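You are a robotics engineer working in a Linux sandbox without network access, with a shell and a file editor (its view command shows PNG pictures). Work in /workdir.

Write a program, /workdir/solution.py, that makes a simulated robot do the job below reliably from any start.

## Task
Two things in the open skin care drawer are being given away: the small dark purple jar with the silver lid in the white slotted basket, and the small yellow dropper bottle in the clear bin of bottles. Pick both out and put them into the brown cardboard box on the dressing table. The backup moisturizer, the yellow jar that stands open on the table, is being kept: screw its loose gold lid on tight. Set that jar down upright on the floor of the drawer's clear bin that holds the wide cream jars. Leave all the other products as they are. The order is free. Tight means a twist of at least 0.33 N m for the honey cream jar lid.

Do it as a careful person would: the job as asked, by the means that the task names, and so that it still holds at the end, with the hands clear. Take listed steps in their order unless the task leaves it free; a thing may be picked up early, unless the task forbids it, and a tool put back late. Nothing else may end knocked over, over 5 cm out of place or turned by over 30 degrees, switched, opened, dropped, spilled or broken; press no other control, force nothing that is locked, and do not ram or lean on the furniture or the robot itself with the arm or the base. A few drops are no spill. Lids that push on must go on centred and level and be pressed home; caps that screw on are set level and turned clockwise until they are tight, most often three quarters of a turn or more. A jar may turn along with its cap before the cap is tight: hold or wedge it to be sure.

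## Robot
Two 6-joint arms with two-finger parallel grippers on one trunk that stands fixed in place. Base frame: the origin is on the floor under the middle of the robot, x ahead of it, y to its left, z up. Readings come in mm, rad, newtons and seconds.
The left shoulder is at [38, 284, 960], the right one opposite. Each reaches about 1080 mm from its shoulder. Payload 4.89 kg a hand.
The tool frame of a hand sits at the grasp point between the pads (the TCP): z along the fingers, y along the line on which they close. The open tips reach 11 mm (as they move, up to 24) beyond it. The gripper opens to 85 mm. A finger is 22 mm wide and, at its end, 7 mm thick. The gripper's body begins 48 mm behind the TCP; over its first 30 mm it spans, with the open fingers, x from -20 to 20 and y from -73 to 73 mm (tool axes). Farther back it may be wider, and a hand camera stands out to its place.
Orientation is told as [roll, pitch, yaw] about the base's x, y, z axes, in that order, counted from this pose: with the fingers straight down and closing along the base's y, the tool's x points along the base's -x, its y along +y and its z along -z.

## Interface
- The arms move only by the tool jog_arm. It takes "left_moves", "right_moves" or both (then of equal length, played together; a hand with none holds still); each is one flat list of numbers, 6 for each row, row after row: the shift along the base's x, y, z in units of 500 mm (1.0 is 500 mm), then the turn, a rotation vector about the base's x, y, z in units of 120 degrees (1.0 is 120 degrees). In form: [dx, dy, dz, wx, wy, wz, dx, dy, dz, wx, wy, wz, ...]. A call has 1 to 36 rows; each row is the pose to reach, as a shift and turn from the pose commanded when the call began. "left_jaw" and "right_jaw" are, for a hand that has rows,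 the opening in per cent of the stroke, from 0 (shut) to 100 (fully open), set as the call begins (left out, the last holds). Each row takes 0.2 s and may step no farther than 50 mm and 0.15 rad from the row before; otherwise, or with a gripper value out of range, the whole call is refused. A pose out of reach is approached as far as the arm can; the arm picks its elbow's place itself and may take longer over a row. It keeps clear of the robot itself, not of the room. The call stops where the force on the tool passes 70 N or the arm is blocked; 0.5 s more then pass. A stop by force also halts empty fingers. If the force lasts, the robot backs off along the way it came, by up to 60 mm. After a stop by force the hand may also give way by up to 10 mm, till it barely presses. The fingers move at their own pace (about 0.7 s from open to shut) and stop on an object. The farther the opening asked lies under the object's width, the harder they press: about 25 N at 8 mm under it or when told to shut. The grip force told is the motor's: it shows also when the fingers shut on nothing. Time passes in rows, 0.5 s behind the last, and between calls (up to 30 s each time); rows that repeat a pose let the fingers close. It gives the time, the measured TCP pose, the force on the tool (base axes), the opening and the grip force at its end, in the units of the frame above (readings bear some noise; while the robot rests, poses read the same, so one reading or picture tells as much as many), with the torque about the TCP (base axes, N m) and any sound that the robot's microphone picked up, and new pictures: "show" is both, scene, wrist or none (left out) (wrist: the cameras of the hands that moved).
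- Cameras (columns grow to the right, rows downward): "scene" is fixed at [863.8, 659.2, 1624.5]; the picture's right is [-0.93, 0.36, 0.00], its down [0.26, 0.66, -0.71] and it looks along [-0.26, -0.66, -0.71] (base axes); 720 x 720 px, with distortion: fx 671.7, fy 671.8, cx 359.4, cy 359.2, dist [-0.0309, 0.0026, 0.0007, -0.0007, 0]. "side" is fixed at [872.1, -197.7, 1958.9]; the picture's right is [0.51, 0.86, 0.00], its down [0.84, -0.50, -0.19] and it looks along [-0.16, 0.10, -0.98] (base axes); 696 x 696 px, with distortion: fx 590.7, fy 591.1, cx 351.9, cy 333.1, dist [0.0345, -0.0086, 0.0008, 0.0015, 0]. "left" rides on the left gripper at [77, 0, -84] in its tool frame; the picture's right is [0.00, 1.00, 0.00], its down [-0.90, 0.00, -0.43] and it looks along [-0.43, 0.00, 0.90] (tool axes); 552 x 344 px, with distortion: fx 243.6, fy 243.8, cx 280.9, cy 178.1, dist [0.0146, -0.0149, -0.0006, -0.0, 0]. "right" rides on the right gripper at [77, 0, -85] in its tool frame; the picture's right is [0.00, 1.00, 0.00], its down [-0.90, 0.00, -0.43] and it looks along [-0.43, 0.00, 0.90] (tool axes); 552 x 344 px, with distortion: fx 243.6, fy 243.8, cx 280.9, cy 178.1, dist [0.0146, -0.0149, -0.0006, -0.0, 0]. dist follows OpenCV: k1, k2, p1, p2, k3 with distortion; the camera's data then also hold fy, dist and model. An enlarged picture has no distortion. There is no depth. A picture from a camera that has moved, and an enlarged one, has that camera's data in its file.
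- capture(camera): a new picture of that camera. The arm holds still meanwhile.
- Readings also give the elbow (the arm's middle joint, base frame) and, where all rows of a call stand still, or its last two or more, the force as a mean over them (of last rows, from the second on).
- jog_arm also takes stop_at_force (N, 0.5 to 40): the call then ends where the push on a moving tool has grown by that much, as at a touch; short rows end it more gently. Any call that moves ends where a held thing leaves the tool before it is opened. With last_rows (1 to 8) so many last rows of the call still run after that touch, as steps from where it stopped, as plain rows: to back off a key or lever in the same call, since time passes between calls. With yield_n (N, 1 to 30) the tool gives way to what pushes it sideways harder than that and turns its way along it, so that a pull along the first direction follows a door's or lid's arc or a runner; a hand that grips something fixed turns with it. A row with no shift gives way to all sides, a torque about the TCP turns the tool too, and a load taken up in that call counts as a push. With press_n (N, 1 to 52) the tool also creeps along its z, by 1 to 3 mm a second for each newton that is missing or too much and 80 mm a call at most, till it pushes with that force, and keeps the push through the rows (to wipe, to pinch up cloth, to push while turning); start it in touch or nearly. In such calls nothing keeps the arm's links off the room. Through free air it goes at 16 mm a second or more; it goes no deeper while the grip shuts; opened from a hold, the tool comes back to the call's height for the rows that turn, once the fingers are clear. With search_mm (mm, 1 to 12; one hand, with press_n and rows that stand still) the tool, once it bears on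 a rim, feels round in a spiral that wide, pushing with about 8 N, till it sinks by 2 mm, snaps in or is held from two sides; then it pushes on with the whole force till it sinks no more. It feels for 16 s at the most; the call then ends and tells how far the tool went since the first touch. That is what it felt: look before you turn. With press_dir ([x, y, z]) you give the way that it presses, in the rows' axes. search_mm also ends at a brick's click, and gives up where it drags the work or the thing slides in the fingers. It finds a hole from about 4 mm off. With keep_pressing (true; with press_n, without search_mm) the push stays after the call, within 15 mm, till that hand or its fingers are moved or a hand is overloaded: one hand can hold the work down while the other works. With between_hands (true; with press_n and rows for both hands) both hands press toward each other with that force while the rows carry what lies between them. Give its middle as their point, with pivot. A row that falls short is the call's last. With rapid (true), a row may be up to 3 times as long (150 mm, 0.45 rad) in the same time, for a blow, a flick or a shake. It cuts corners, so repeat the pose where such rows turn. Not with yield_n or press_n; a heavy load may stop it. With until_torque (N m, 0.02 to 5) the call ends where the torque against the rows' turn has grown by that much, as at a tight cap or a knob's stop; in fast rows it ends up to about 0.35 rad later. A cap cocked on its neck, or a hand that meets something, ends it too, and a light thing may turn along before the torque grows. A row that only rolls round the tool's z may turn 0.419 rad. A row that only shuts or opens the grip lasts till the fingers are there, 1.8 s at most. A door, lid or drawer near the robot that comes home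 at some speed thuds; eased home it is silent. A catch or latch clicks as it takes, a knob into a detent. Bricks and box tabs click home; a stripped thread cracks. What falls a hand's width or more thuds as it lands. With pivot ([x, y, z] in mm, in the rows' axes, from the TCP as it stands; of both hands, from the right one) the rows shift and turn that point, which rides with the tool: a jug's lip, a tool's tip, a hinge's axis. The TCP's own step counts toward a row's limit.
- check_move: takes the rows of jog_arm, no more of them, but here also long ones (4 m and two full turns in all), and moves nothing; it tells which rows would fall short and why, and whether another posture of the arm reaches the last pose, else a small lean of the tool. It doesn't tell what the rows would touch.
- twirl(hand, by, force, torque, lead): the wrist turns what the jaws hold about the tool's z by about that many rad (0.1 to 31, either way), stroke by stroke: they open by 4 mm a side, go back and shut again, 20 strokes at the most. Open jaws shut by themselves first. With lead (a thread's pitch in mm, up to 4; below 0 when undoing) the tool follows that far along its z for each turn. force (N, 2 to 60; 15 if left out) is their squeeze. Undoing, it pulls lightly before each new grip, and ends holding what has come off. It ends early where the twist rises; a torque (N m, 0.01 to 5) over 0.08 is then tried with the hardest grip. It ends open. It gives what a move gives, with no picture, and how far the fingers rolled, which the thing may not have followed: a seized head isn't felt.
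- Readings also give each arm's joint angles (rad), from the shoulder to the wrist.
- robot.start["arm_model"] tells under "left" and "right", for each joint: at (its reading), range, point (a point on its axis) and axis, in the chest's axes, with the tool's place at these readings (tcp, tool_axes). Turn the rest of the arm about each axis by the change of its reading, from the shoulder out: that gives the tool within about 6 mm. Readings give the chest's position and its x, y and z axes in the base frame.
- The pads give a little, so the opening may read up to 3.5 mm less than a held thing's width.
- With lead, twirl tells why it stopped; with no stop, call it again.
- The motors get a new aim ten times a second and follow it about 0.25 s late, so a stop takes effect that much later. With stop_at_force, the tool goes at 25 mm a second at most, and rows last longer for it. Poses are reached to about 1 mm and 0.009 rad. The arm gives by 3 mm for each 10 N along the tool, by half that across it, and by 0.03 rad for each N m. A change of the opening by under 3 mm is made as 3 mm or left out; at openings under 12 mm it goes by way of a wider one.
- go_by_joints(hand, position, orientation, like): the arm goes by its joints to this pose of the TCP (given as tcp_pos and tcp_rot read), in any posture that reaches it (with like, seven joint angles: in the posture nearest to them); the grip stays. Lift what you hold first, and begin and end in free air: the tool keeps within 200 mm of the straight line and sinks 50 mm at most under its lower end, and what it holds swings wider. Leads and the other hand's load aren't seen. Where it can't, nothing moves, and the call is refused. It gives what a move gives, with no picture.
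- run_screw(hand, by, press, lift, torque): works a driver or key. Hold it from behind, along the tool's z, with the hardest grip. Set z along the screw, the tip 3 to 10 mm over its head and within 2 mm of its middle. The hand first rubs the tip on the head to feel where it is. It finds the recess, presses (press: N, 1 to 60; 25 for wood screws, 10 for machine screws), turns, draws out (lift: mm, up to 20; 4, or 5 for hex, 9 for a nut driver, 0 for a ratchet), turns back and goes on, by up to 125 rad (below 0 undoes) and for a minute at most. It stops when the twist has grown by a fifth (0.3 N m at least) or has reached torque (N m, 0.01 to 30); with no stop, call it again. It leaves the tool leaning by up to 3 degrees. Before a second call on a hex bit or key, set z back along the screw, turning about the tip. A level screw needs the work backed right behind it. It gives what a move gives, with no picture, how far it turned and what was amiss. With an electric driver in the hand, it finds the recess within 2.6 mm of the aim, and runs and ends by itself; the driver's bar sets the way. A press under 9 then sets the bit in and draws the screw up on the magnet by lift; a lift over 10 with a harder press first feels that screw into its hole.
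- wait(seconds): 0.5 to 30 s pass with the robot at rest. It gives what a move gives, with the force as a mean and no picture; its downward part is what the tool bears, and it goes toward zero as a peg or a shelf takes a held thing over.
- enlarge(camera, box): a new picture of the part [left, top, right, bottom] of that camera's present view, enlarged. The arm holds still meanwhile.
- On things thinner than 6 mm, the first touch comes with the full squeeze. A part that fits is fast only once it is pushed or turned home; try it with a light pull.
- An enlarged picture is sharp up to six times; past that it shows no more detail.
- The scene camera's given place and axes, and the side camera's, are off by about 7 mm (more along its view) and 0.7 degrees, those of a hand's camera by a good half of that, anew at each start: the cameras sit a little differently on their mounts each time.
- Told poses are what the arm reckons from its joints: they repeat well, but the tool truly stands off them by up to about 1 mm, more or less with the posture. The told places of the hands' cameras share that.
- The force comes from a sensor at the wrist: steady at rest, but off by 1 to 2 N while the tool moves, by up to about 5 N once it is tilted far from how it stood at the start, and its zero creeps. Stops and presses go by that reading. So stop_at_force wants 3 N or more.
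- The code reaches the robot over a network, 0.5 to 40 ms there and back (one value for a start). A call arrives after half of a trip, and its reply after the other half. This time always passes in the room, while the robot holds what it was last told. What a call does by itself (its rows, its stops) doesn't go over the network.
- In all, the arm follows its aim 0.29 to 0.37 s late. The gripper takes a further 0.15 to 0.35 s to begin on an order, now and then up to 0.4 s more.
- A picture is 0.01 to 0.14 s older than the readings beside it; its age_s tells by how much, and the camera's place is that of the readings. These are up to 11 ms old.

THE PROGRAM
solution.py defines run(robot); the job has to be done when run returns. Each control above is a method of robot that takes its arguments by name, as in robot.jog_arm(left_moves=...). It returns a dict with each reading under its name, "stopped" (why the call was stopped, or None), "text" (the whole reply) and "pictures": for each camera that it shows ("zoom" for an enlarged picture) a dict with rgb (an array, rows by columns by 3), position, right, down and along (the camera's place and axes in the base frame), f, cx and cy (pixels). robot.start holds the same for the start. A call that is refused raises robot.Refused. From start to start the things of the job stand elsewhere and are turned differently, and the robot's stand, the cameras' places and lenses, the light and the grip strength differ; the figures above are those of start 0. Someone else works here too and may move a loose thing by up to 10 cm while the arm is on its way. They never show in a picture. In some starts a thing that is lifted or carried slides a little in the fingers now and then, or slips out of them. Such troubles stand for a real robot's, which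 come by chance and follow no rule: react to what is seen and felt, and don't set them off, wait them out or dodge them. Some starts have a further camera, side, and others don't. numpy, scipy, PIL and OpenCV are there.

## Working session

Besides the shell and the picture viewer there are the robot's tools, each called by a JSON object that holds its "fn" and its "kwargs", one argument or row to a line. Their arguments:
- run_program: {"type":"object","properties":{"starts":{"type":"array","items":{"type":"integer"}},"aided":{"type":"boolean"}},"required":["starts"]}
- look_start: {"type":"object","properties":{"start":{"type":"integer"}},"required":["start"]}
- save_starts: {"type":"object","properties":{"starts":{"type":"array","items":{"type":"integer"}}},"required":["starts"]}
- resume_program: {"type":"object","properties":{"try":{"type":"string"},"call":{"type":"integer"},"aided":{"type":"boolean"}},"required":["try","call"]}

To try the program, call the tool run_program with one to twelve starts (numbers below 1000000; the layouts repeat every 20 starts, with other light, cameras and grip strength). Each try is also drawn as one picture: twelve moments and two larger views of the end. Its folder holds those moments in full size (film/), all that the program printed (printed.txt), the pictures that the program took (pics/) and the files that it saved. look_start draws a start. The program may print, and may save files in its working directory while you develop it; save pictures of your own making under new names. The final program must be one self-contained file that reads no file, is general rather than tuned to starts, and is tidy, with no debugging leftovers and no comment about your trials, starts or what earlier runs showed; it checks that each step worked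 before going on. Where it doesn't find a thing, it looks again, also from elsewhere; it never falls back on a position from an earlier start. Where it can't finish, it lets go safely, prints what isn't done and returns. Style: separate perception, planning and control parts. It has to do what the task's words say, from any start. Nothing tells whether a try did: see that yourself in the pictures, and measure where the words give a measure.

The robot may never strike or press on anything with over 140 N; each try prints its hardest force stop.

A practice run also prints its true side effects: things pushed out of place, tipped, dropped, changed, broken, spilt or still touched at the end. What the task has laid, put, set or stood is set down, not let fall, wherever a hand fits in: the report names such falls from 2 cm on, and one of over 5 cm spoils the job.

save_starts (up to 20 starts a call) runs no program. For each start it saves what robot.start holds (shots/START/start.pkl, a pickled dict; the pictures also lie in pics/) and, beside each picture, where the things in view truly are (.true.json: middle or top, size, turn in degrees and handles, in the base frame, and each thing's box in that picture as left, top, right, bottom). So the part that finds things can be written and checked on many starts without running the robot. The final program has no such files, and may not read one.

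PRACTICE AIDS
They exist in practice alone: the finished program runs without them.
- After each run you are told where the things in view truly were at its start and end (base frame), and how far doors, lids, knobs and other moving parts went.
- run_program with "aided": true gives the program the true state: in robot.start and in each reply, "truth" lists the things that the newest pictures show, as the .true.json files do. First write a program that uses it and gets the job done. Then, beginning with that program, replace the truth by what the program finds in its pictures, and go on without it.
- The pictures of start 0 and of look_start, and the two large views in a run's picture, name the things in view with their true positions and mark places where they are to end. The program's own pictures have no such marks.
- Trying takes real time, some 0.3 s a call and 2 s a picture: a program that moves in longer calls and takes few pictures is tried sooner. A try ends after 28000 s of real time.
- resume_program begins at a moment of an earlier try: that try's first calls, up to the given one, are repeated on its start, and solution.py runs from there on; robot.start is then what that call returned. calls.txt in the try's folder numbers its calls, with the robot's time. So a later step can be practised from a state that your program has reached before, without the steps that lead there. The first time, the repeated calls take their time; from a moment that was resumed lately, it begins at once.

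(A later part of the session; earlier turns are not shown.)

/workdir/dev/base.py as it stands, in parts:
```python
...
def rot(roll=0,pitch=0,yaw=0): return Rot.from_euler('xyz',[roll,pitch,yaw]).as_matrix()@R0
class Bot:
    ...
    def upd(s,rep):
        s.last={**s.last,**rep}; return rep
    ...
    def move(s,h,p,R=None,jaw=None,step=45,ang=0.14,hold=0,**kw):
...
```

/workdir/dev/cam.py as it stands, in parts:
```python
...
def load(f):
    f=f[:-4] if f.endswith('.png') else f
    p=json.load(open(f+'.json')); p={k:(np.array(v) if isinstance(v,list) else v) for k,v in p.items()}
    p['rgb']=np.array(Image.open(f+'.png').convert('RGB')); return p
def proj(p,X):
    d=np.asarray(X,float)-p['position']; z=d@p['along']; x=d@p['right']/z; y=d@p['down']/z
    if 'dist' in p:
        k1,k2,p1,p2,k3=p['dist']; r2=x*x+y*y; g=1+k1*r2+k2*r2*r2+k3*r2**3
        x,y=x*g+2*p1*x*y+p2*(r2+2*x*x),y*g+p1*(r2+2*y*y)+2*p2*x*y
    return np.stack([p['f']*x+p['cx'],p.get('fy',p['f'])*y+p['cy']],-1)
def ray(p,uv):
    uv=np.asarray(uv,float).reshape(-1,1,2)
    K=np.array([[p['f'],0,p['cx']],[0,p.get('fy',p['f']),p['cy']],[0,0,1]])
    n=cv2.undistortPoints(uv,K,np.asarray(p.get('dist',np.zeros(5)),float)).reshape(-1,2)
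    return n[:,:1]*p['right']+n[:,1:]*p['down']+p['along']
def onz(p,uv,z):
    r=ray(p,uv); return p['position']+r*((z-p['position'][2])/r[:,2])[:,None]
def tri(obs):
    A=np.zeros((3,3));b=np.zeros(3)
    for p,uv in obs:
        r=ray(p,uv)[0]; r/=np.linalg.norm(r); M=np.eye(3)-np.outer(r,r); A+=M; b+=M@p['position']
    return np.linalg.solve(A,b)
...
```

View /workdir/dev/a.png

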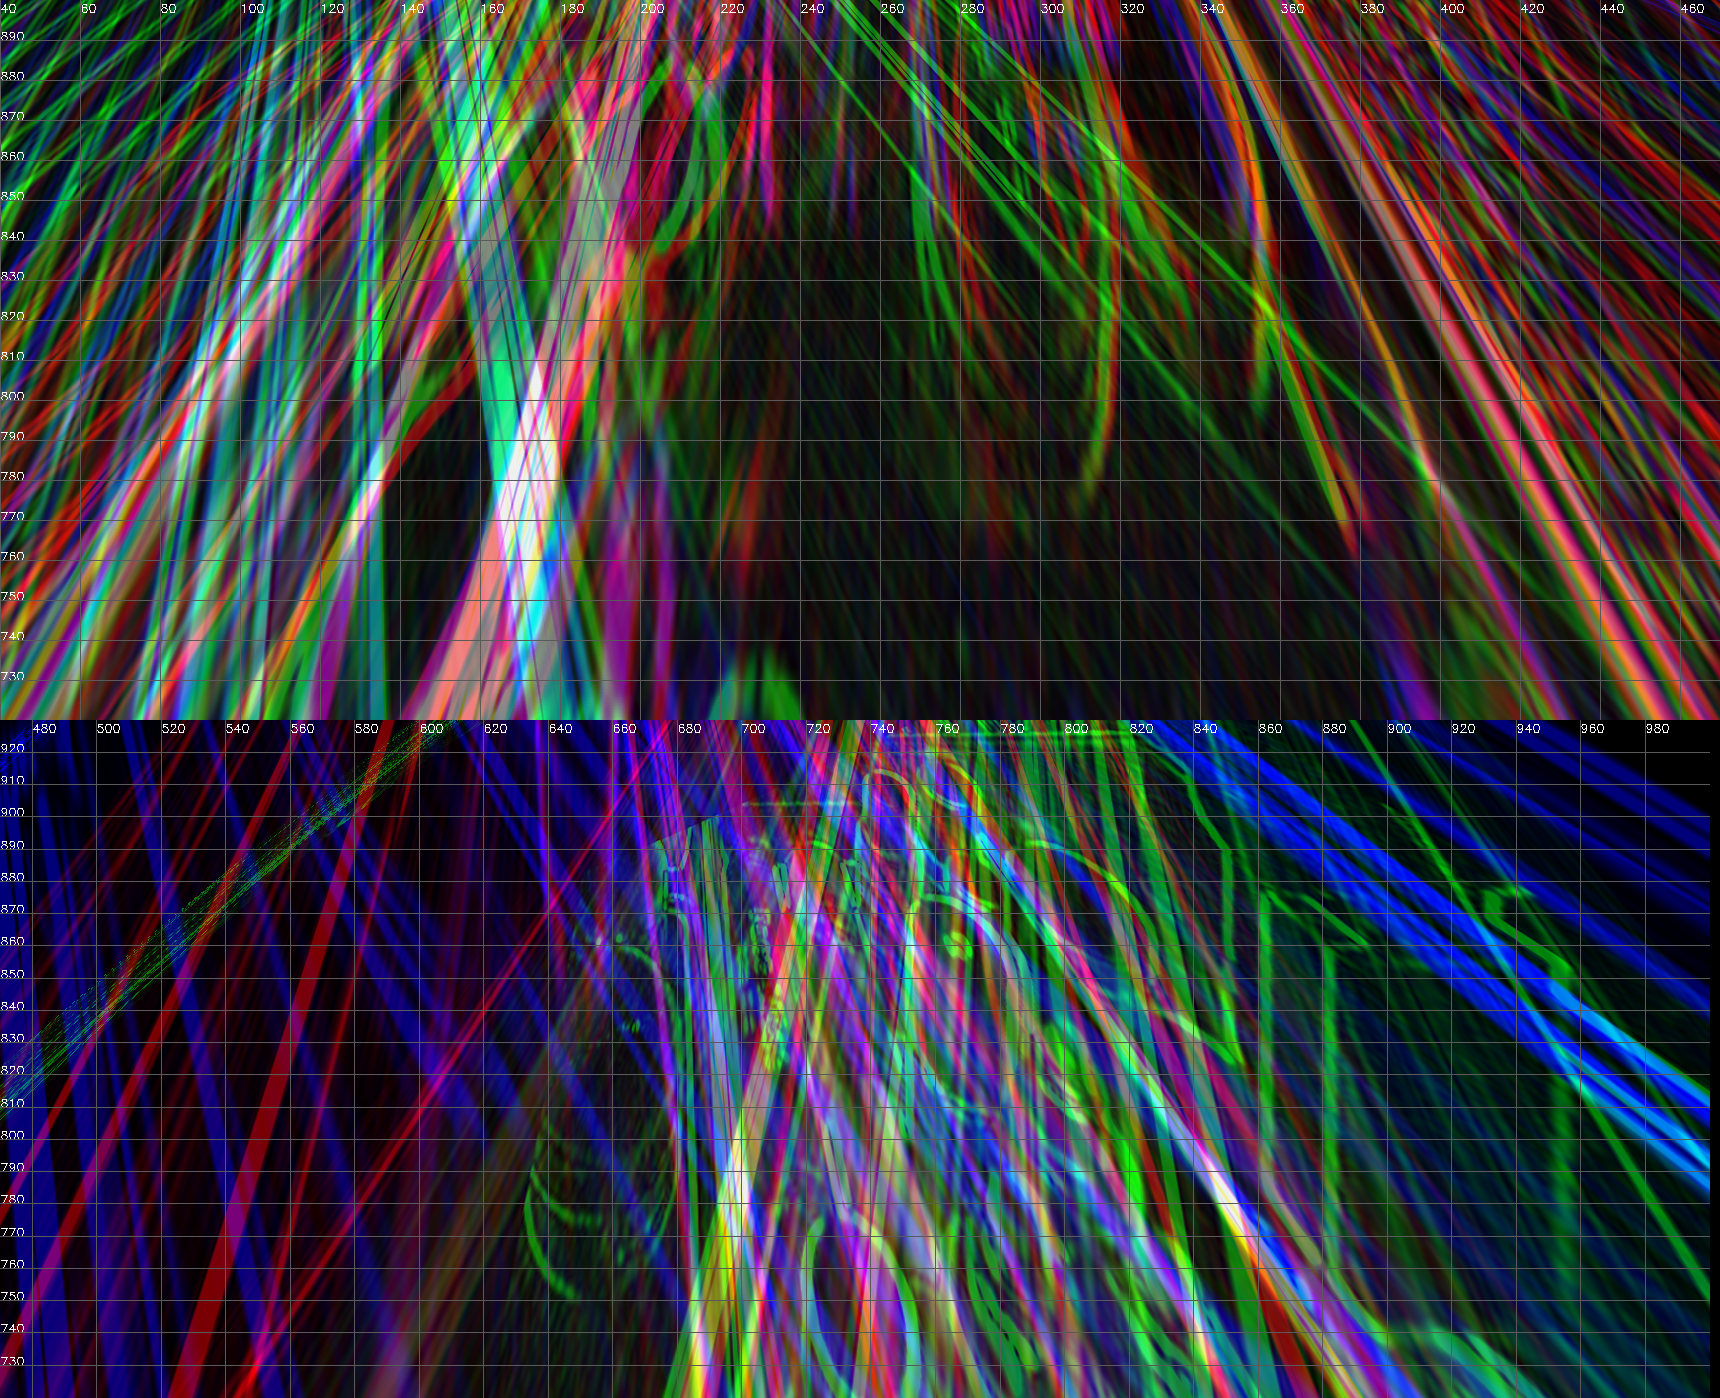

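```bash
cd /workdir/dev; python3 - <<'E'
from cam import *
sc=load('../shots/0/pics/000_scene'); sd=load('../shots/0/pics/000_side')
print('counter corner',tri([(sc,(153,458)),(sd,(489,398))]))
print('front panel top -y',tri([(sc,(436,397)),(sd,(378,221))]))
print('front panel top +y',tri([(sc,(572,607)),(sd,(529,127))]))
print('table corners',onz(sc,[(156,97),(303,464),(187,176)],760))
p=load('../runs/003_start0/pics/044_right')
def ony(p,uv,y):
    r=ray(p,uv); return p['position']+r*((y-p['position'][1])/r[:,1])[:,None]
k=552/620
print('side wall',ony(p,np.array([(36,830-778),(36,875-778),(335,830-778),(335,875-778)])*k,88))
print('front panel',ony(p,np.array([(339,880-778),(352,880-778)])*k,60))
p=load('../runs/003_start0/pics/034_left')
print('table corner',onz(p,np.array([(1487-1240,119)])*k,760))
p=load('../runs/003_start0/pics/044_right')
onx=lambda uv,y:ony(p,np.array(uv)*k-np.array([0,778])*k,y)
print('grip',onx([(312,1002),(275,1075),(290,1105)],60))
p=load('../runs/003_start0/pics/046_right');p2=load('../runs/003_start0/pics/049_right')
for q,n in((p,'a'),(p2,'b')):
    xs=np.arange(460,660,.25); zs=np.arange(1200,960,-.25); Z,X=np.meshgrid(zs,xs,indexing='ij')
    uv=proj(q,np.stack([X,np.full(X.shape,60),Z],-1)).astype(np.float32)
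    im=cv2.remap(q['rgb'],uv[...,0],uv[...,1],cv2.INTER_CUBIC)
    for x in range(460,660,20): cv2.line(im,((x-460)*4,0),((x-460)*4,960),(255,0,0)); cv2.putText(im,str(x-560),((x-460)*4,12),0,.4,(255,0,0))
    for z in range(960,1200,20): cv2.line(im,(0,(1200-z)*4),(800,(1200-z)*4),(255,0,0)); cv2.putText(im,str(z-1000),(0,(1200-z)*4),0,.4,(255,0,0))
    if n=='a': A=im
Image.fromarray(np.hstack([A,im])).save('a.png')
E
```

```text
counter corner [924.0707599   57.59016204 897.65703321]
front panel top -y [517.46137335  70.53919951 864.07173559]
front panel top +y [510.57552249 428.33874589 871.93924007]
table corners [[  719.14855946 -1406.1879542    760.        ]
 [  718.85775148    40.65910433   760.        ]
 [  720.23599597  -906.54326778   760.        ]]
side wall [[972.60403283  88.         737.73375902]
 [969.13248123  88.         805.65015372]
 [529.99321855  88.         739.88834911]
 [530.24087522  88.         806.58211703]]
front panel [[526.96100381  60.         824.95693285]
 [509.25793756  60.         824.98840285]]
table corner [[724.00259466  62.48976247 760.        ]]
grip [[ 564.01576033   60.          990.50751674]
 [ 613.45125467   60.         1087.30026894]
 [ 593.43142705   60.         1126.67412576]]
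```

View /workdir/dev/a.png

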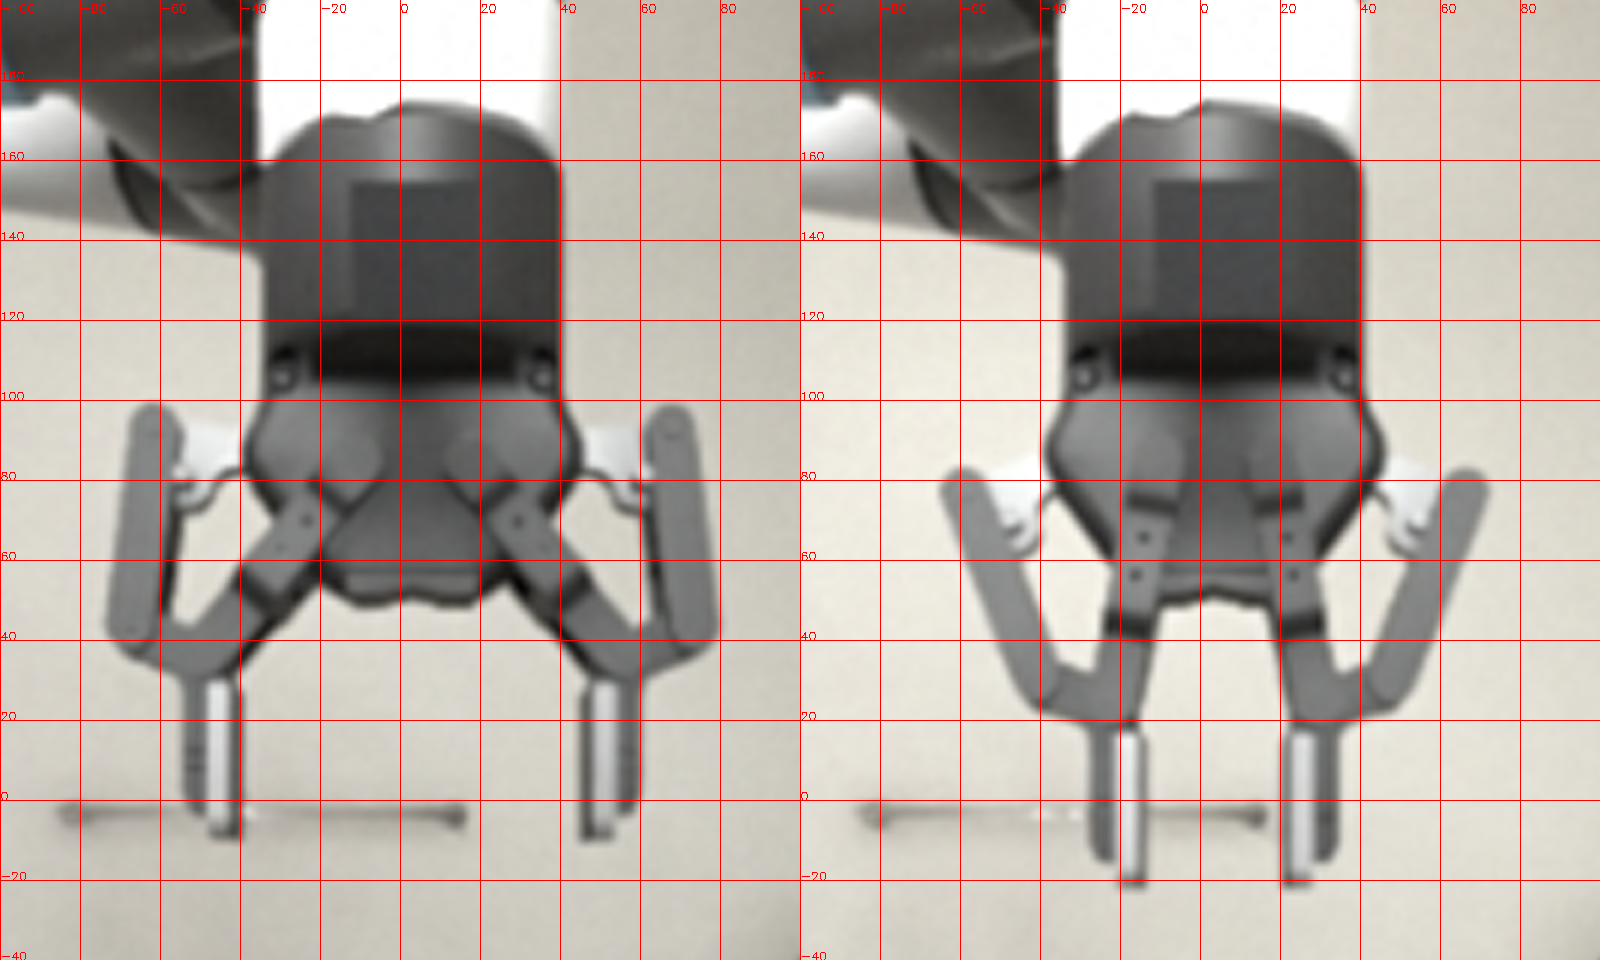

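```bash
cd /workdir; cat >> dev/base.py <<'E'
    def jaw(s,h,w,n=1,**kw):
        rep=s.upd(s.r.jog_arm(**{h+'_moves':[0.]*6*n,h+'_jaw':float(np.clip(w/85*100,0,100))},**kw))
        print(h,'jaw',w,'t',rep['time'],'at',rep[h+'_tcp_pos'],'w',rep[h+'_width'],'gf',rep[h+'_grasp_force'],'F',rep[h+'_wrist_force'],'T',rep[h+'_wrist_torque'],rep['stopped'])
        return rep
    def truth(s,cam,*names):
        r=s.r.capture(camera=cam); T={t['name']:t for t in r.get('truth',[])}
        for n in names: print('   TRUTH',n,{k:v for k,v in T.get(n,{}).items() if k not in('name','box')})
        return T
def tip(w):
    return 11+57.15*(np.sqrt(1-((w/2-4.6)/57.15)**2)-0.746)*13/14.3
E
cat dev/base.py > solution.py; cat >> solution.py <<'E'
def run(robot):
    b=Bot(robot); T={t['name']:t for t in robot.start['truth']}
    o=np.array(T['cream bin']['top']);o[2]=0
    box=np.array(T['give-away box']['centre'])
    b.move('right',[550,-350,1050],rot(0,0,0))
    for name,yaw,w,tipz,op,foot,dy in (('retinol cream jar',-1.57,42,786,56,758,-40),('glow oil bottle',0.12,21,779,31,733,40)):
        c=np.array(T[name]['centre']); z=tipz+tip(w)
        b.move('left',[c[0],c[1],900],rot(0,0,yaw),jaw=op/.85)
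        b.move('left',[c[0],c[1],z+45],rot(0,0,yaw)); b.move('left',[c[0],c[1],z+45],rot(0,0,yaw))
        b.move('left',[c[0],c[1],z],rot(0,0,yaw),stop_at_force=5,show='wrist')
        b.jaw('left',0,show='wrist')
        b.move('left',[c[0],c[1],z+830-foot+10],rot(0,0,yaw),step=15,show='both')
        print(b.upd(robot.wait(seconds=0.5))['left_wrist_force'])
        b.truth('left',name)
        s=o+[160,-290,0]
        b.move('left',[s[0],s[1],z+830-foot+10],rot(0,0,0),step=30)
        b.move('left',[s[0],s[1],z+760-foot+8],rot(0,0,0),step=30)
        b.move('left',[s[0],s[1],z+760-foot-8],rot(0,0,0),stop_at_force=4,step=2)
        b.jaw('left',op+10,show='both')
        b.move('left',[s[0],s[1],950],rot(0,0,0)); b.truth('left',name)
        b.move('left',[600,300,1000],rot(0,0,0))
        z=z+760-foot
        b.move('right',[s[0],s[1],930],rot(0,0,0),jaw=(op+15)/.85)
        b.move('right',[s[0],s[1],z],rot(0,0,0),show='wrist')
        b.jaw('right',0,show='wrist')
        b.move('right',[s[0],s[1],z+110],rot(0,0,0),step=20)
        b.move('right',[box[0]-10,box[1]+dy,z+110],rot(0,0,0),step=30,show='both')
        b.move('right',[box[0]-10,box[1]+dy,z+12],rot(0,0,0),step=30)
        b.move('right',[box[0]-10,box[1]+dy,z-8],rot(0,0,0),stop_at_force=4,step=2)
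        b.jaw('right',op+4,show='both')
        b.move('right',[box[0]-10,box[1]+dy,950],rot(0,0,0)); b.truth('right',name)
E
```

```text
(no output)
```

{"fn": "run_program", "kwargs": {
  "starts": [0],
  "aided": true
}}

```text
start 0: the program ran to its end; ended at 84 s after 51 calls; force stops 0; side effects: none; picture: runs/004_start0/film.png
truly, at the start (base frame, mm): retinol cream jar middle [757.0, 129.0, 779.0], turned 0.0 degrees; give-away box middle [865.0, -458.0, 805.0], turned 97.0 degrees; glow oil bottle middle [817.0, 288.0, 757.0], turned -90.0 degrees; honey cream jar middle [925.0, -64.0, 780.0], turned -29.0 degrees; cream bin top [618.0, 285.0, 734.0], turned -90.0 degrees; neck cream jar lid middle [577.0, 210.0, 790.0], turned -90.0 degrees; rose lotion bottle cap middle [669.0, 196.0, 807.0], turned -90.0 degrees; neck cream jar middle [577.0, 210.0, 764.0], turned -90.0 degrees; vitamin serum bottle cap middle [721.0, 233.0, 802.0], turned -90.0 degrees; renewing serum bottle dropper middle [722.0, 198.0, 786.0], turned -90.0 degrees; cream spatula middle [650.0, 306.0, 780.0], turned -62.0 degrees; lip care stick middle [587.0, 141.0, 750.0], turned -96.0 degrees; plumping cream jar lid middle [650.0, 306.0, 771.0], turned -90.0 degrees; lip shine stick middle [596.0, 157.0, 750.0], turned 92.0 degrees; lip shine stick cap middle [569.0, 156.0, 745.0], turned 92.0 degrees; rose lotion bottle middle [669.0, 196.0, 768.0], turned -90.0 degrees
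truly, at the end (base frame, mm): retinol cream jar middle [856.0, -498.0, 785.0], turned 90.0 degrees; give-away box middle [865.0, -458.0, 805.0], turned 97.0 degrees; glow oil bottle middle [855.0, -418.0, 787.0], turned -97.0 degrees; honey cream jar middle [925.0, -64.0, 780.0], turned -29.0 degrees; cream bin top [618.0, 285.0, 734.0], turned -90.0 degrees; glow oil bottle dropper middle [855.0, -418.0, 805.0], turned -97.0 degrees; retinol cream jar lid middle [856.0, -498.0, 799.0], turned 90.0 degrees; cream spatula middle [650.0, 306.0, 780.0], turned -62.0 degrees; neck cream jar lid middle [577.0, 210.0, 790.0], turned -90.0 degrees; rose lotion bottle cap middle [669.0, 196.0, 807.0], turned -90.0 degrees; lip balm stick cap middle [1040.0, -440.0, 816.0], turned -90.0 degrees; plumping cream jar lid middle [650.0, 306.0, 771.0], turned -90.0 degrees; barrier cream jar lid middle [646.0, 365.0, 776.0], turned -90.0 degrees; vitamin serum bottle cap middle [721.0, 233.0, 802.0], turned -90.0 degrees; expired clay mask jar lid middle [1040.0, -360.0, 798.0], turned -90.0 degrees; lip balm stick middle [1040.0, -440.0, 792.0], turned -90.0 degrees
909.9] at [777.9, -5.3, 910.5] [0.002, -0.004, -0.002] w 20.7 gf 25.7 F [-0.7, 0.6, -1.0] T [-0.09, -0.09, 0.0] None
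left -> [778.   -5.  837.9] at [777.9, -5.2, 837.9] [0.002, -0.004, -0.002] w 20.7 gf 24.5 F [-0.5, -0.1, -0.4] T [0.0, -0.06, 0.0] None
left -> [778.   -5.  821.9] at [778.2, -4.7, 829.4] [0.0, 0.006, -0.001] w 20.7 gf 24.5 F [-0.1, 0.3, 0.5] T [0.0, 0.01, 0.01] stopped in row 7 (left hand): the force on the tool changed by as much as was asked; the commanded pose now lies on the row's line, as far along as the tool got
left jaw 41 t 62.9 at [778.2, -4.7, 829.4] w 41.1 gf 0.0 F [0.1, 0.5, 0.2] T [-0.08, 0.02, 0.0] None
left -> [778.  -5. 950.] at [778.6, -4.3, 949.8] [-0.002, 0.0, -0.002] w 41.1 gf 0.0 F [0.2, 0.3, -0.1] T [-0.05, 0.04, -0.02] None
   TRUTH glow oil bottle {'centre': [778.0, -5.0, 783.0], 'size': [38.0, 38.0, 47.0], 'yaw': -97.0, 'tilt': 0, 'foot_top_z': [760.0, 807.0]}
left -> [ 600  300 1000] at [599.3, 299.5, 1000.0] [-0.006, -0.002, -0.002] w 41.1 gf 0.2 F [-1.0, 0.1, 0.1] T [0.0, -0.13, 0.0] None
right -> [778.  -5. 930.] at [777.8, -5.1, 929.8] [-0.002, 0.0, 0.0] w 45.9 gf 0.1 F [-0.5, 0.1, 0.1] T [0.02, -0.07, -0.01] None
right -> [778.   -5.  829.9] at [778.4, -4.9, 830.6] [0.002, 0.0, 0.0] w 45.9 gf 0.0 F [0.6, 0.1, 0.3] T [0.01, 0.09, 0.02] None
right jaw 0 t 72.4 at [778.4, -4.9, 830.4] w 20.7 gf 24.3 F [0.5, 0.1, 0.3] T [0.0, 0.05, 0.02] None
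right -> [778.   -5.  939.9] at [778.2, -5.2, 939.6] [0.002, 0.0, 0.0] w 20.7 gf 24.6 F [0.3, 0.2, -1.1] T [-0.01, 0.05, -0.01] None
right -> [ 855.  -418.   939.9] at [854.6, -418.5, 939.5] [-0.002, 0.0, 0.002] w 20.7 gf 24.5 F [-0.1, 0.5, -0.9] T [-0.06, 0.01, 0.02] None
right -> [ 855.  -418.   841.9] at [855.3, -417.2, 842.6] [-0.003, -0.002, 0.002] w 20.7 gf 24.7 F [0.6, 0.2, -0.7] T [0.01, 0.09, 0.01] None
right -> [ 855.  -418.   821.9] at [855.1, -417.4, 834.5] [-0.002, -0.002, 0.0] w 20.7 gf 25.1 F [0.3, 0.6, 1.0] T [0.0, 0.03, 0.02] stopped in row 7 (right hand): the force on the tool changed by as much as was asked; the commanded pose now lies on the row's line, as far along as the tool got
right jaw 35 t 82.5 at [855.1, -417.4, 834.5] w 34.7 gf 0.0 F [0.1, 0.4, 0.2] T [-0.03, 0.02, 0.03] None
right -> [ 855. -418.  950.] at [854.9, -418.3, 950.0] [0.0, 0.004, 0.0] w 34.7 gf 0.0 F [0.4, 0.0, -0.2] T [0.03, 0.07, 0.0] None
   TRUTH glow oil bottle {'centre': [855.0, -418.0, 787.0], 'size': [38.0, 38.0, 47.0], 'yaw': -97.0, 'tilt': 0, 'foot_top_z': [764.0, 811.0]}
```

```bash
cd /workdir; cat runs/004_start0/printed.txt | cut -c1-220
```

```text
right -> [ 550 -350 1050] at [550.1, -350.6, 1050.0] [0.002, 0.0, 0.0] w 85.3 gf 0.2 F [0.0, 0.3, 0.8] T [-0.03, 0.04, 0.0] None
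left -> [757. 129. 900.] at [757.1, 128.5, 900.4] [0.002, 0.0, -1.571] w 56.4 gf 0.0 F [-0.3, 0.7, -0.1] T [-0.1, -0.03, 0.0] None
left -> [757. 129. 853.] at [757.1, 129.7, 852.4] [0.0, 0.0, -1.569] w 56.4 gf 0.1 F [-0.7, 0.3, 0.5] T [-0.05, -0.09, -0.01] None
left -> [757. 129. 853.] at [756.2, 128.7, 853.4] [0.0, 0.0, -1.569] w 56.4 gf 0.1 F [-0.2, 0.3, 0.4] T [-0.05, -0.02, 0.0] None
left -> [757. 129. 808.] at [757.5, 129.4, 807.4] [0.0, 0.0, -1.569] w 56.4 gf 0.1 F [-0.2, -0.1, -0.2] T [0.0, -0.02, 0.01] None
left jaw 0 t 11.4 at [757.5, 129.3, 807.6] w 42.2 gf 24.8 F [0.0, 0.0, -0.1] T [-0.01, 0.0, 0.01] None
left -> [757. 129. 890.] at [756.9, 129.0, 889.8] [0.0, 0.0, -1.569] w 42.2 gf 24.7 F [-0.7, 0.2, -1.0] T [-0.03, -0.1, -0.01] None
[-0.6, 0.4, -1.1]
   TRUTH retinol cream jar {'centre': [757.0, 128.0, 862.0], 'size': [41.0, 40.0, 42.0], 'yaw': 0.0, 'tilt': 0, 'foot_top_z': [841.0, 883.0]}
left -> [778.  -5. 890.] at [777.9, -4.7, 890.0] [0.002, 0.0, -0.009] w 42.2 gf 24.7 F [-0.3, 0.5, -1.2] T [-0.08, -0.03, 0.0] None
left -> [778.  -5. 818.] at [778.5, -4.8, 817.8] [-0.007, 0.0, 0.009] w 42.2 gf 25.0 F [0.0, -0.3, -0.6] T [0.03, 0.0, 0.0] None
left -> [778.  -5. 802.] at [778.3, -5.0, 809.3] [0.0, -0.004, 0.0] w 42.2 gf 24.0 F [0.2, 0.0, 0.5] T [-0.02, 0.02, 0.01] stopped in row 7 (left hand): the force on the tool changed by as much as was asked; the commande
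left jaw 66 t 22.2 at [778.3, -5.0, 809.3] w 66.0 gf 0.1 F [0.1, 0.6, 0.4] T [-0.08, 0.02, 0.01] None
left -> [778.  -5. 950.] at [777.3, -5.1, 949.9] [0.002, 0.002, 0.0] w 66.0 gf 0.1 F [-0.6, 0.4, -0.9] T [-0.06, -0.08, 0.0] None
   TRUTH retinol cream jar {'centre': [779.0, -5.0, 781.0], 'size': [41.0, 40.0, 42.0], 'yaw': 90.0, 'tilt': 0, 'foot_top_z': [760.0, 801.0]}
left -> [ 600  300 1000] at [599.9, 300.1, 999.6] [-0.002, 0.0, 0.0] w 66.0 gf 0.2 F [0.0, 0.3, -0.5] T [-0.04, 0.02, -0.01] None
right -> [778.  -5. 930.] at [777.9, -4.8, 930.2] [-0.001, 0.002, 0.0] w 71.1 gf 0.1 F [0.1, -0.2, -0.4] T [0.05, 0.0, 0.0] None
right -> [778.  -5. 810.] at [778.5, -5.1, 809.5] [0.0, 0.002, 0.0] w 71.1 gf 0.0 F [-0.1, 0.5, 0.0] T [-0.08, 0.0, 0.02] None
right jaw 0 t 32.1 at [778.4, -5.2, 809.3] w 42.2 gf 24.8 F [0.1, 0.2, 0.2] T [-0.04, 0.03, 0.02] None
right -> [778.  -5. 920.] at [777.4, -5.0, 920.6] [0.0, 0.002, 0.0] w 42.2 gf 24.6 F [-0.2, 0.4, -1.1] T [-0.03, -0.03, 0.02] None
right -> [ 855. -498.  920.] at [855.5, -498.4, 919.8] [0.0, -0.007, 0.0] w 42.2 gf 24.4 F [0.3, 0.5, -0.4] T [-0.04, 0.07, 0.01] None
right -> [ 855. -498.  822.] at [854.2, -497.7, 822.0] [0.002, 0.0, 0.0] w 42.2 gf 24.4 F [0.2, -0.2, -0.8] T [0.03, 0.02, 0.02] None
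right -> [ 855. -498.  802.] at [855.1, -498.1, 813.5] [0.002, 0.0, 0.0] w 42.2 gf 24.9 F [0.4, 0.2, 1.5] T [-0.02, 0.02, 0.03] stopped in row 8 (right hand): the force on the tool changed by as much as was asked; the co
right jaw 60 t 43.0 at [855.1, -498.1, 813.5] w 59.8 gf 0.1 F [0.0, 0.3, 0.4] T [-0.03, 0.01, 0.03] None
right -> [ 855. -498.  950.] at [854.8, -498.3, 950.0] [0.002, 0.0, 0.0] w 59.8 gf 0.0 F [0.5, 0.1, -0.4] T [0.01, 0.08, 0.02] None
   TRUTH retinol cream jar {'centre': [856.0, -498.0, 785.0], 'size': [41.0, 40.0, 42.0], 'yaw': 90.0, 'tilt': 0, 'foot_top_z': [764.0, 805.0]}
left -> [817. 288. 900.] at [816.9, 287.7, 899.9] [0.0, 0.002, 0.117] w 31.3 gf 0.0 F [-0.1, 0.4, 0.2] T [-0.07, -0.02, 0.01] None
left -> [817.  288.  847.9] at [817.1, 287.8, 848.2] [0.0, 0.0, 0.117] w 31.3 gf 0.1 F [-0.6, 0.0, 0.0] T [0.0, -0.07, 0.01] None
left -> [817.  288.  847.9] at [817.2, 287.8, 848.1] [0.0, 0.0, 0.126] w 31.3 gf 0.1 F [-0.7, 0.3, -0.3] T [-0.05, -0.08, 0.01] None
left -> [817.  288.  802.9] at [816.8, 288.1, 802.8] [0.0, 0.0, 0.117] w 30.9 gf 0.0 F [-0.6, -0.7, -0.2] T [0.09, -0.07, 0.0] None
left jaw 0 t 52.3 at [816.8, 288.1, 802.8] w 20.7 gf 24.7 F [-0.7, -0.8, -0.2] T [0.13, -0.1, -0.01] None
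left -> [817.  288.  909.9] at [816.8, 288.5, 909.3] [0.0, 0.0, 0.126] w 20.7 gf 25.3 F [-0.1, 0.7, -1.3] T [-0.11, -0.01, -0.02] None
[-0.3, 0.3, -1.3]
   TRUTH glow oil bottle {'centre': [817.0, 288.0, 864.0], 'size': [38.0, 38.0, 47.0], 'yaw': -90.0, 'tilt': 0, 'foot_top_z': [840.0, 887.0]}
left -> [778.   -5.  909.9] at [777.9, -5.3, 910.5] [0.002, -0.004, -0.002] w 20.7 gf 25.7 F [-0.7, 0.6, -1.0] T [-0.09, -0.09, 0.0] None
left -> [778.   -5.  837.9] at [777.9, -5.2, 837.9] [0.002, -0.004, -0.002] w 20.7 gf 24.5 F [-0.5, -0.1, -0.4] T [0.0, -0.06, 0.0] None
left -> [778.   -5.  821.9] at [778.2, -4.7, 829.4] [0.0, 0.006, -0.001] w 20.7 gf 24.5 F [-0.1, 0.3, 0.5] T [0.0, 0.01, 0.01] stopped in row 7 (left hand): the force on the tool changed by as much as was asked; the comm
left jaw 41 t 62.9 at [778.2, -4.7, 829.4] w 41.1 gf 0.0 F [0.1, 0.5, 0.2] T [-0.08, 0.02, 0.0] None
left -> [778.  -5. 950.] at [778.6, -4.3, 949.8] [-0.002, 0.0, -0.002] w 41.1 gf 0.0 F [0.2, 0.3, -0.1] T [-0.05, 0.04, -0.02] None
   TRUTH glow oil bottle {'centre': [778.0, -5.0, 783.0], 'size': [38.0, 38.0, 47.0], 'yaw': -97.0, 'tilt': 0, 'foot_top_z': [760.0, 807.0]}
left -> [ 600  300 1000] at [599.3, 299.5, 1000.0] [-0.006, -0.002, -0.002] w 41.1 gf 0.2 F [-1.0, 0.1, 0.1] T [0.0, -0.13, 0.0] None
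right -> [778.  -5. 930.] at [777.8, -5.1, 929.8] [-0.002, 0.0, 0.0] w 45.9 gf 0.1 F [-0.5, 0.1, 0.1] T [0.02, -0.07, -0.01] None
right -> [778.   -5.  829.9] at [778.4, -4.9, 830.6] [0.002, 0.0, 0.0] w 45.9 gf 0.0 F [0.6, 0.1, 0.3] T [0.01, 0.09, 0.02] None
right jaw 0 t 72.4 at [778.4, -4.9, 830.4] w 20.7 gf 24.3 F [0.5, 0.1, 0.3] T [0.0, 0.05, 0.02] None
right -> [778.   -5.  939.9] at [778.2, -5.2, 939.6] [0.002, 0.0, 0.0] w 20.7 gf 24.6 F [0.3, 0.2, -1.1] T [-0.01, 0.05, -0.01] None
right -> [ 855.  -418.   939.9] at [854.6, -418.5, 939.5] [-0.002, 0.0, 0.002] w 20.7 gf 24.5 F [-0.1, 0.5, -0.9] T [-0.06, 0.01, 0.02] None
right -> [ 855.  -418.   841.9] at [855.3, -417.2, 842.6] [-0.003, -0.002, 0.002] w 20.7 gf 24.7 F [0.6, 0.2, -0.7] T [0.01, 0.09, 0.01] None
right -> [ 855.  -418.   821.9] at [855.1, -417.4, 834.5] [-0.002, -0.002, 0.0] w 20.7 gf 25.1 F [0.3, 0.6, 1.0] T [0.0, 0.03, 0.02] stopped in row 7 (right hand): the force on the tool changed by as much as was asked; t
right jaw 35 t 82.5 at [855.1, -417.4, 834.5] w 34.7 gf 0.0 F [0.1, 0.4, 0.2] T [-0.03, 0.02, 0.03] None
right -> [ 855. -418.  950.] at [854.9, -418.3, 950.0] [0.0, 0.004, 0.0] w 34.7 gf 0.0 F [0.4, 0.0, -0.2] T [0.03, 0.07, 0.0] None
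   TRUTH glow oil bottle {'centre': [855.0, -418.0, 787.0], 'size': [38.0, 38.0, 47.0], 'yaw': -97.0, 'tilt': 0, 'foot_top_z': [764.0, 811.0]}
```

```bash
cd /workdir; cat dev/base.py > solution.py; cat >> solution.py <<'E'
J,L='honey cream jar','honey cream jar lid'
def turn(b,h,a,per=0.2,**kw):
    n=int(np.ceil(abs(a)/per))
    rows=[x for k in range(1,n+1) for x in (0,0,0,0,0,a*k/n/np.radians(120))]
    rep=b.upd(b.r.jog_arm(**{h+'_moves':rows},**kw))
    print('turn',a,'t',rep['time'],rep[h+'_tcp_pos'],rep[h+'_tcp_rot'],'w',rep[h+'_width'],'F',rep[h+'_wrist_force'],'T',rep[h+'_wrist_torque'],rep['stopped'],[l for l in rep['text'].split('\n') if not l.startswith(('left','right_','chest','time'))])
def run(robot):
    b=Bot(robot); h='right'
    b.move('left',[500,350,1100],rot(0,0,0))
    b.move(h,[780,-100,950],rot(0,0,0))
    T=b.truth(h,J,L); j=np.array(T[J]['centre']); l=np.array(T[L]['centre'])
    z=761.5+tip(62)
    b.move(h,[l[0],l[1],830],rot(0,0,1.5),jaw=92)
    b.move(h,[l[0],l[1],z],rot(0,0,1.5),stop_at_force=5,show='wrist')
    b.jaw(h,0,show='wrist')
    b.move(h,[l[0],l[1],z+60],rot(0,0,1.5),step=20)
    b.move(h,[j[0],j[1],z+60],rot(0,0,2.5),step=20,show='both')
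    b.move(h,[j[0],j[1],z+45],rot(0,0,2.5),step=20)
    T=b.truth(h,J,L)
    b.move(h,[j[0],j[1],z+20],rot(0,0,2.5),step=2,stop_at_force=5)
    T=b.truth(h,J,L)
    for i in range(10):
        turn(b,h,-0.5,press_n=8,until_torque=0.3)
        T=b.truth(h,J,L)
E
```

```text
(no output)
```

{"fn": "run_program", "kwargs": {
  "starts": [10],
  "aided": true
}}

```text
start 10: the program ran to its end; ended at 31 s after 32 calls; force stops 0; side effects: spare/cap is still touched; picture: runs/005_start10/film.png
truly, at the start (base frame, mm): retinol cream jar middle [707.0, 179.0, 779.0], turned 0.0 degrees; give-away box middle [801.0, -315.0, 805.0], turned -99.0 degrees; glow oil bottle middle [767.0, 338.0, 757.0], turned -90.0 degrees; honey cream jar middle [739.0, -40.0, 780.0], turned 94.0 degrees; cream bin top [568.0, 335.0, 734.0], turned -90.0 degrees; neck cream jar lid middle [527.0, 260.0, 790.0], turned -90.0 degrees; rose lotion bottle cap middle [619.0, 246.0, 807.0], turned -90.0 degrees; vitamin serum bottle cap middle [671.0, 283.0, 802.0], turned -90.0 degrees; renewing serum bottle dropper middle [672.0, 248.0, 786.0], turned -90.0 degrees; neck cream jar middle [527.0, 260.0, 764.0], turned -90.0 degrees; cream spatula middle [600.0, 356.0, 780.0], turned -62.0 degrees; plumping cream jar lid middle [600.0, 356.0, 771.0], turned -90.0 degrees; essence bottle cap middle [715.0, 251.0, 809.0], turned -90.0 degrees; rose lotion bottle middle [619.0, 246.0, 768.0], turned -90.0 degrees; lip scrub jar lid middle [642.0, 197.0, 775.0], turned 111.0 degrees; lip shine stick middle [546.0, 207.0, 750.0], turned 92.0 degrees
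truly, at the end (base frame, mm): retinol cream jar middle [707.0, 179.0, 779.0], turned 0.0 degrees; give-away box middle [801.0, -315.0, 805.0], turned -99.0 degrees; glow oil bottle middle [767.0, 338.0, 757.0], turned -90.0 degrees; honey cream jar middle [739.0, -39.0, 780.0], turned 89.0 degrees; cream bin top [568.0, 335.0, 734.0], turned -90.0 degrees; honey cream jar lid middle [739.0, -39.0, 798.0], turned 41.0 degrees; retinol cream jar lid middle [707.0, 179.0, 794.0], turned 0.0 degrees; eye cream jar lid middle [799.0, 171.0, 756.0], turned -90.0 degrees; lip mask jar lid middle [762.0, 189.0, 764.0], turned -90.0 degrees; eye balm jar lid middle [708.0, 191.0, 753.0], turned -90.0 degrees; lip balm tin lid middle [664.0, 181.0, 746.0], turned -90.0 degrees; eye balm jar middle [708.0, 191.0, 744.0], turned -90.0 degrees; lip balm tin middle [664.0, 181.0, 740.0], turned -90.0 degrees; long lip serum pen cap middle [605.0, 164.0, 753.0], turned -93.0 degrees; day cream jar lid middle [985.0, 25.0, 798.0], turned -40.0 degrees; day cream jar middle [985.0, 25.0, 781.0], turned -40.0 degrees
}
   TRUTH honey cream jar lid {'centre': [739.0, -40.0, 799.0], 'size': [62.0, 62.0, 12.0], 'yaw': -176.0, 'tilt': 0, 'foot_top_z': [793.0, 805.0]}
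turn -0.5 t 25.7 [739.5, -40.1, 812.4] [-0.002, -0.002, -0.497] w 61.6 F [-1.4, -0.2, 6.9] T [-0.1, 0.12, 0.08] None ["right joints allow a turn about the tool's z of: [2.094, -3.84]"]
   TRUTH honey cream jar {'centre': [739.0, -40.0, 780.0], 'size': [62.0, 61.0, 40.0], 'yaw': 90.0, 'tilt': 0, 'foot_top_z': [760.0, 799.0]}
   TRUTH honey cream jar lid {'centre': [739.0, -40.0, 799.0], 'size': [62.0, 62.0, 12.0], 'yaw': 156.0, 'tilt': 0, 'foot_top_z': [793.0, 805.0]}
turn -0.5 t 27.0 [739.5, -40.1, 812.2] [-0.002, -0.002, -0.998] w 61.6 F [-1.6, -0.9, 6.6] T [0.03, 0.1, 0.09] None ["right joints allow a turn about the tool's z of: [1.571, -4.363]"]
   TRUTH honey cream jar {'centre': [739.0, -40.0, 780.0], 'size': [62.0, 61.0, 40.0], 'yaw': 90.0, 'tilt': 0, 'foot_top_z': [760.0, 799.0]}
   TRUTH honey cream jar lid {'centre': [739.0, -40.0, 798.0], 'size': [62.0, 62.0, 12.0], 'yaw': 127.0, 'tilt': 0, 'foot_top_z': [792.0, 804.0]}
turn -0.5 t 28.3 [739.5, -40.1, 811.9] [0.0, -0.002, -1.496] w 61.6 F [-1.9, 0.0, 8.7] T [-0.15, 0.15, 0.08] None ["right joints allow a turn about the tool's z of: [1.222, -4.887]"]
   TRUTH honey cream jar {'centre': [739.0, -40.0, 780.0], 'size': [62.0, 61.0, 40.0], 'yaw': 89.0, 'tilt': 0, 'foot_top_z': [760.0, 799.0]}
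   TRUTH honey cream jar lid {'centre': [739.0, -40.0, 798.0], 'size': [62.0, 62.0, 12.0], 'yaw': 99.0, 'tilt': 0, 'foot_top_z': [792.0, 804.0]}
turn -0.5 t 29.6 [739.7, -39.9, 811.8] [0.0, -0.002, -1.998] w 61.6 F [-2.0, -0.7, 8.8] T [-0.06, 0.14, 0.07] None ["right joints allow a turn about the tool's z of: [0.698, -5.411]"]
   TRUTH honey cream jar {'centre': [739.0, -39.0, 780.0], 'size': [62.0, 61.0, 40.0], 'yaw': 89.0, 'tilt': 0, 'foot_top_z': [760.0, 799.0]}
   TRUTH honey cream jar lid {'centre': [739.0, -39.0, 798.0], 'size': [62.0, 62.0, 12.0], 'yaw': 70.0, 'tilt': 0, 'foot_top_z': [792.0, 804.0]}
turn -0.5 t 31.1 [739.6, -39.8, 811.6] [-0.002, 0.0, -2.498] w 61.6 F [-1.4, -0.2, 6.6] T [-0.07, 0.1, 0.07] None ["right joints allow a turn about the tool's z of: [0.175, -5.76]"]
   TRUTH honey cream jar {'centre': [739.0, -39.0, 780.0], 'size': [62.0, 61.0, 40.0], 'yaw': 89.0, 'tilt': 0, 'foot_top_z': [760.0, 799.0]}
   TRUTH honey cream jar lid {'centre': [739.0, -39.0, 798.0], 'size': [62.0, 62.0, 12.0], 'yaw': 41.0, 'tilt': 0, 'foot_top_z': [792.0, 804.0]}
```

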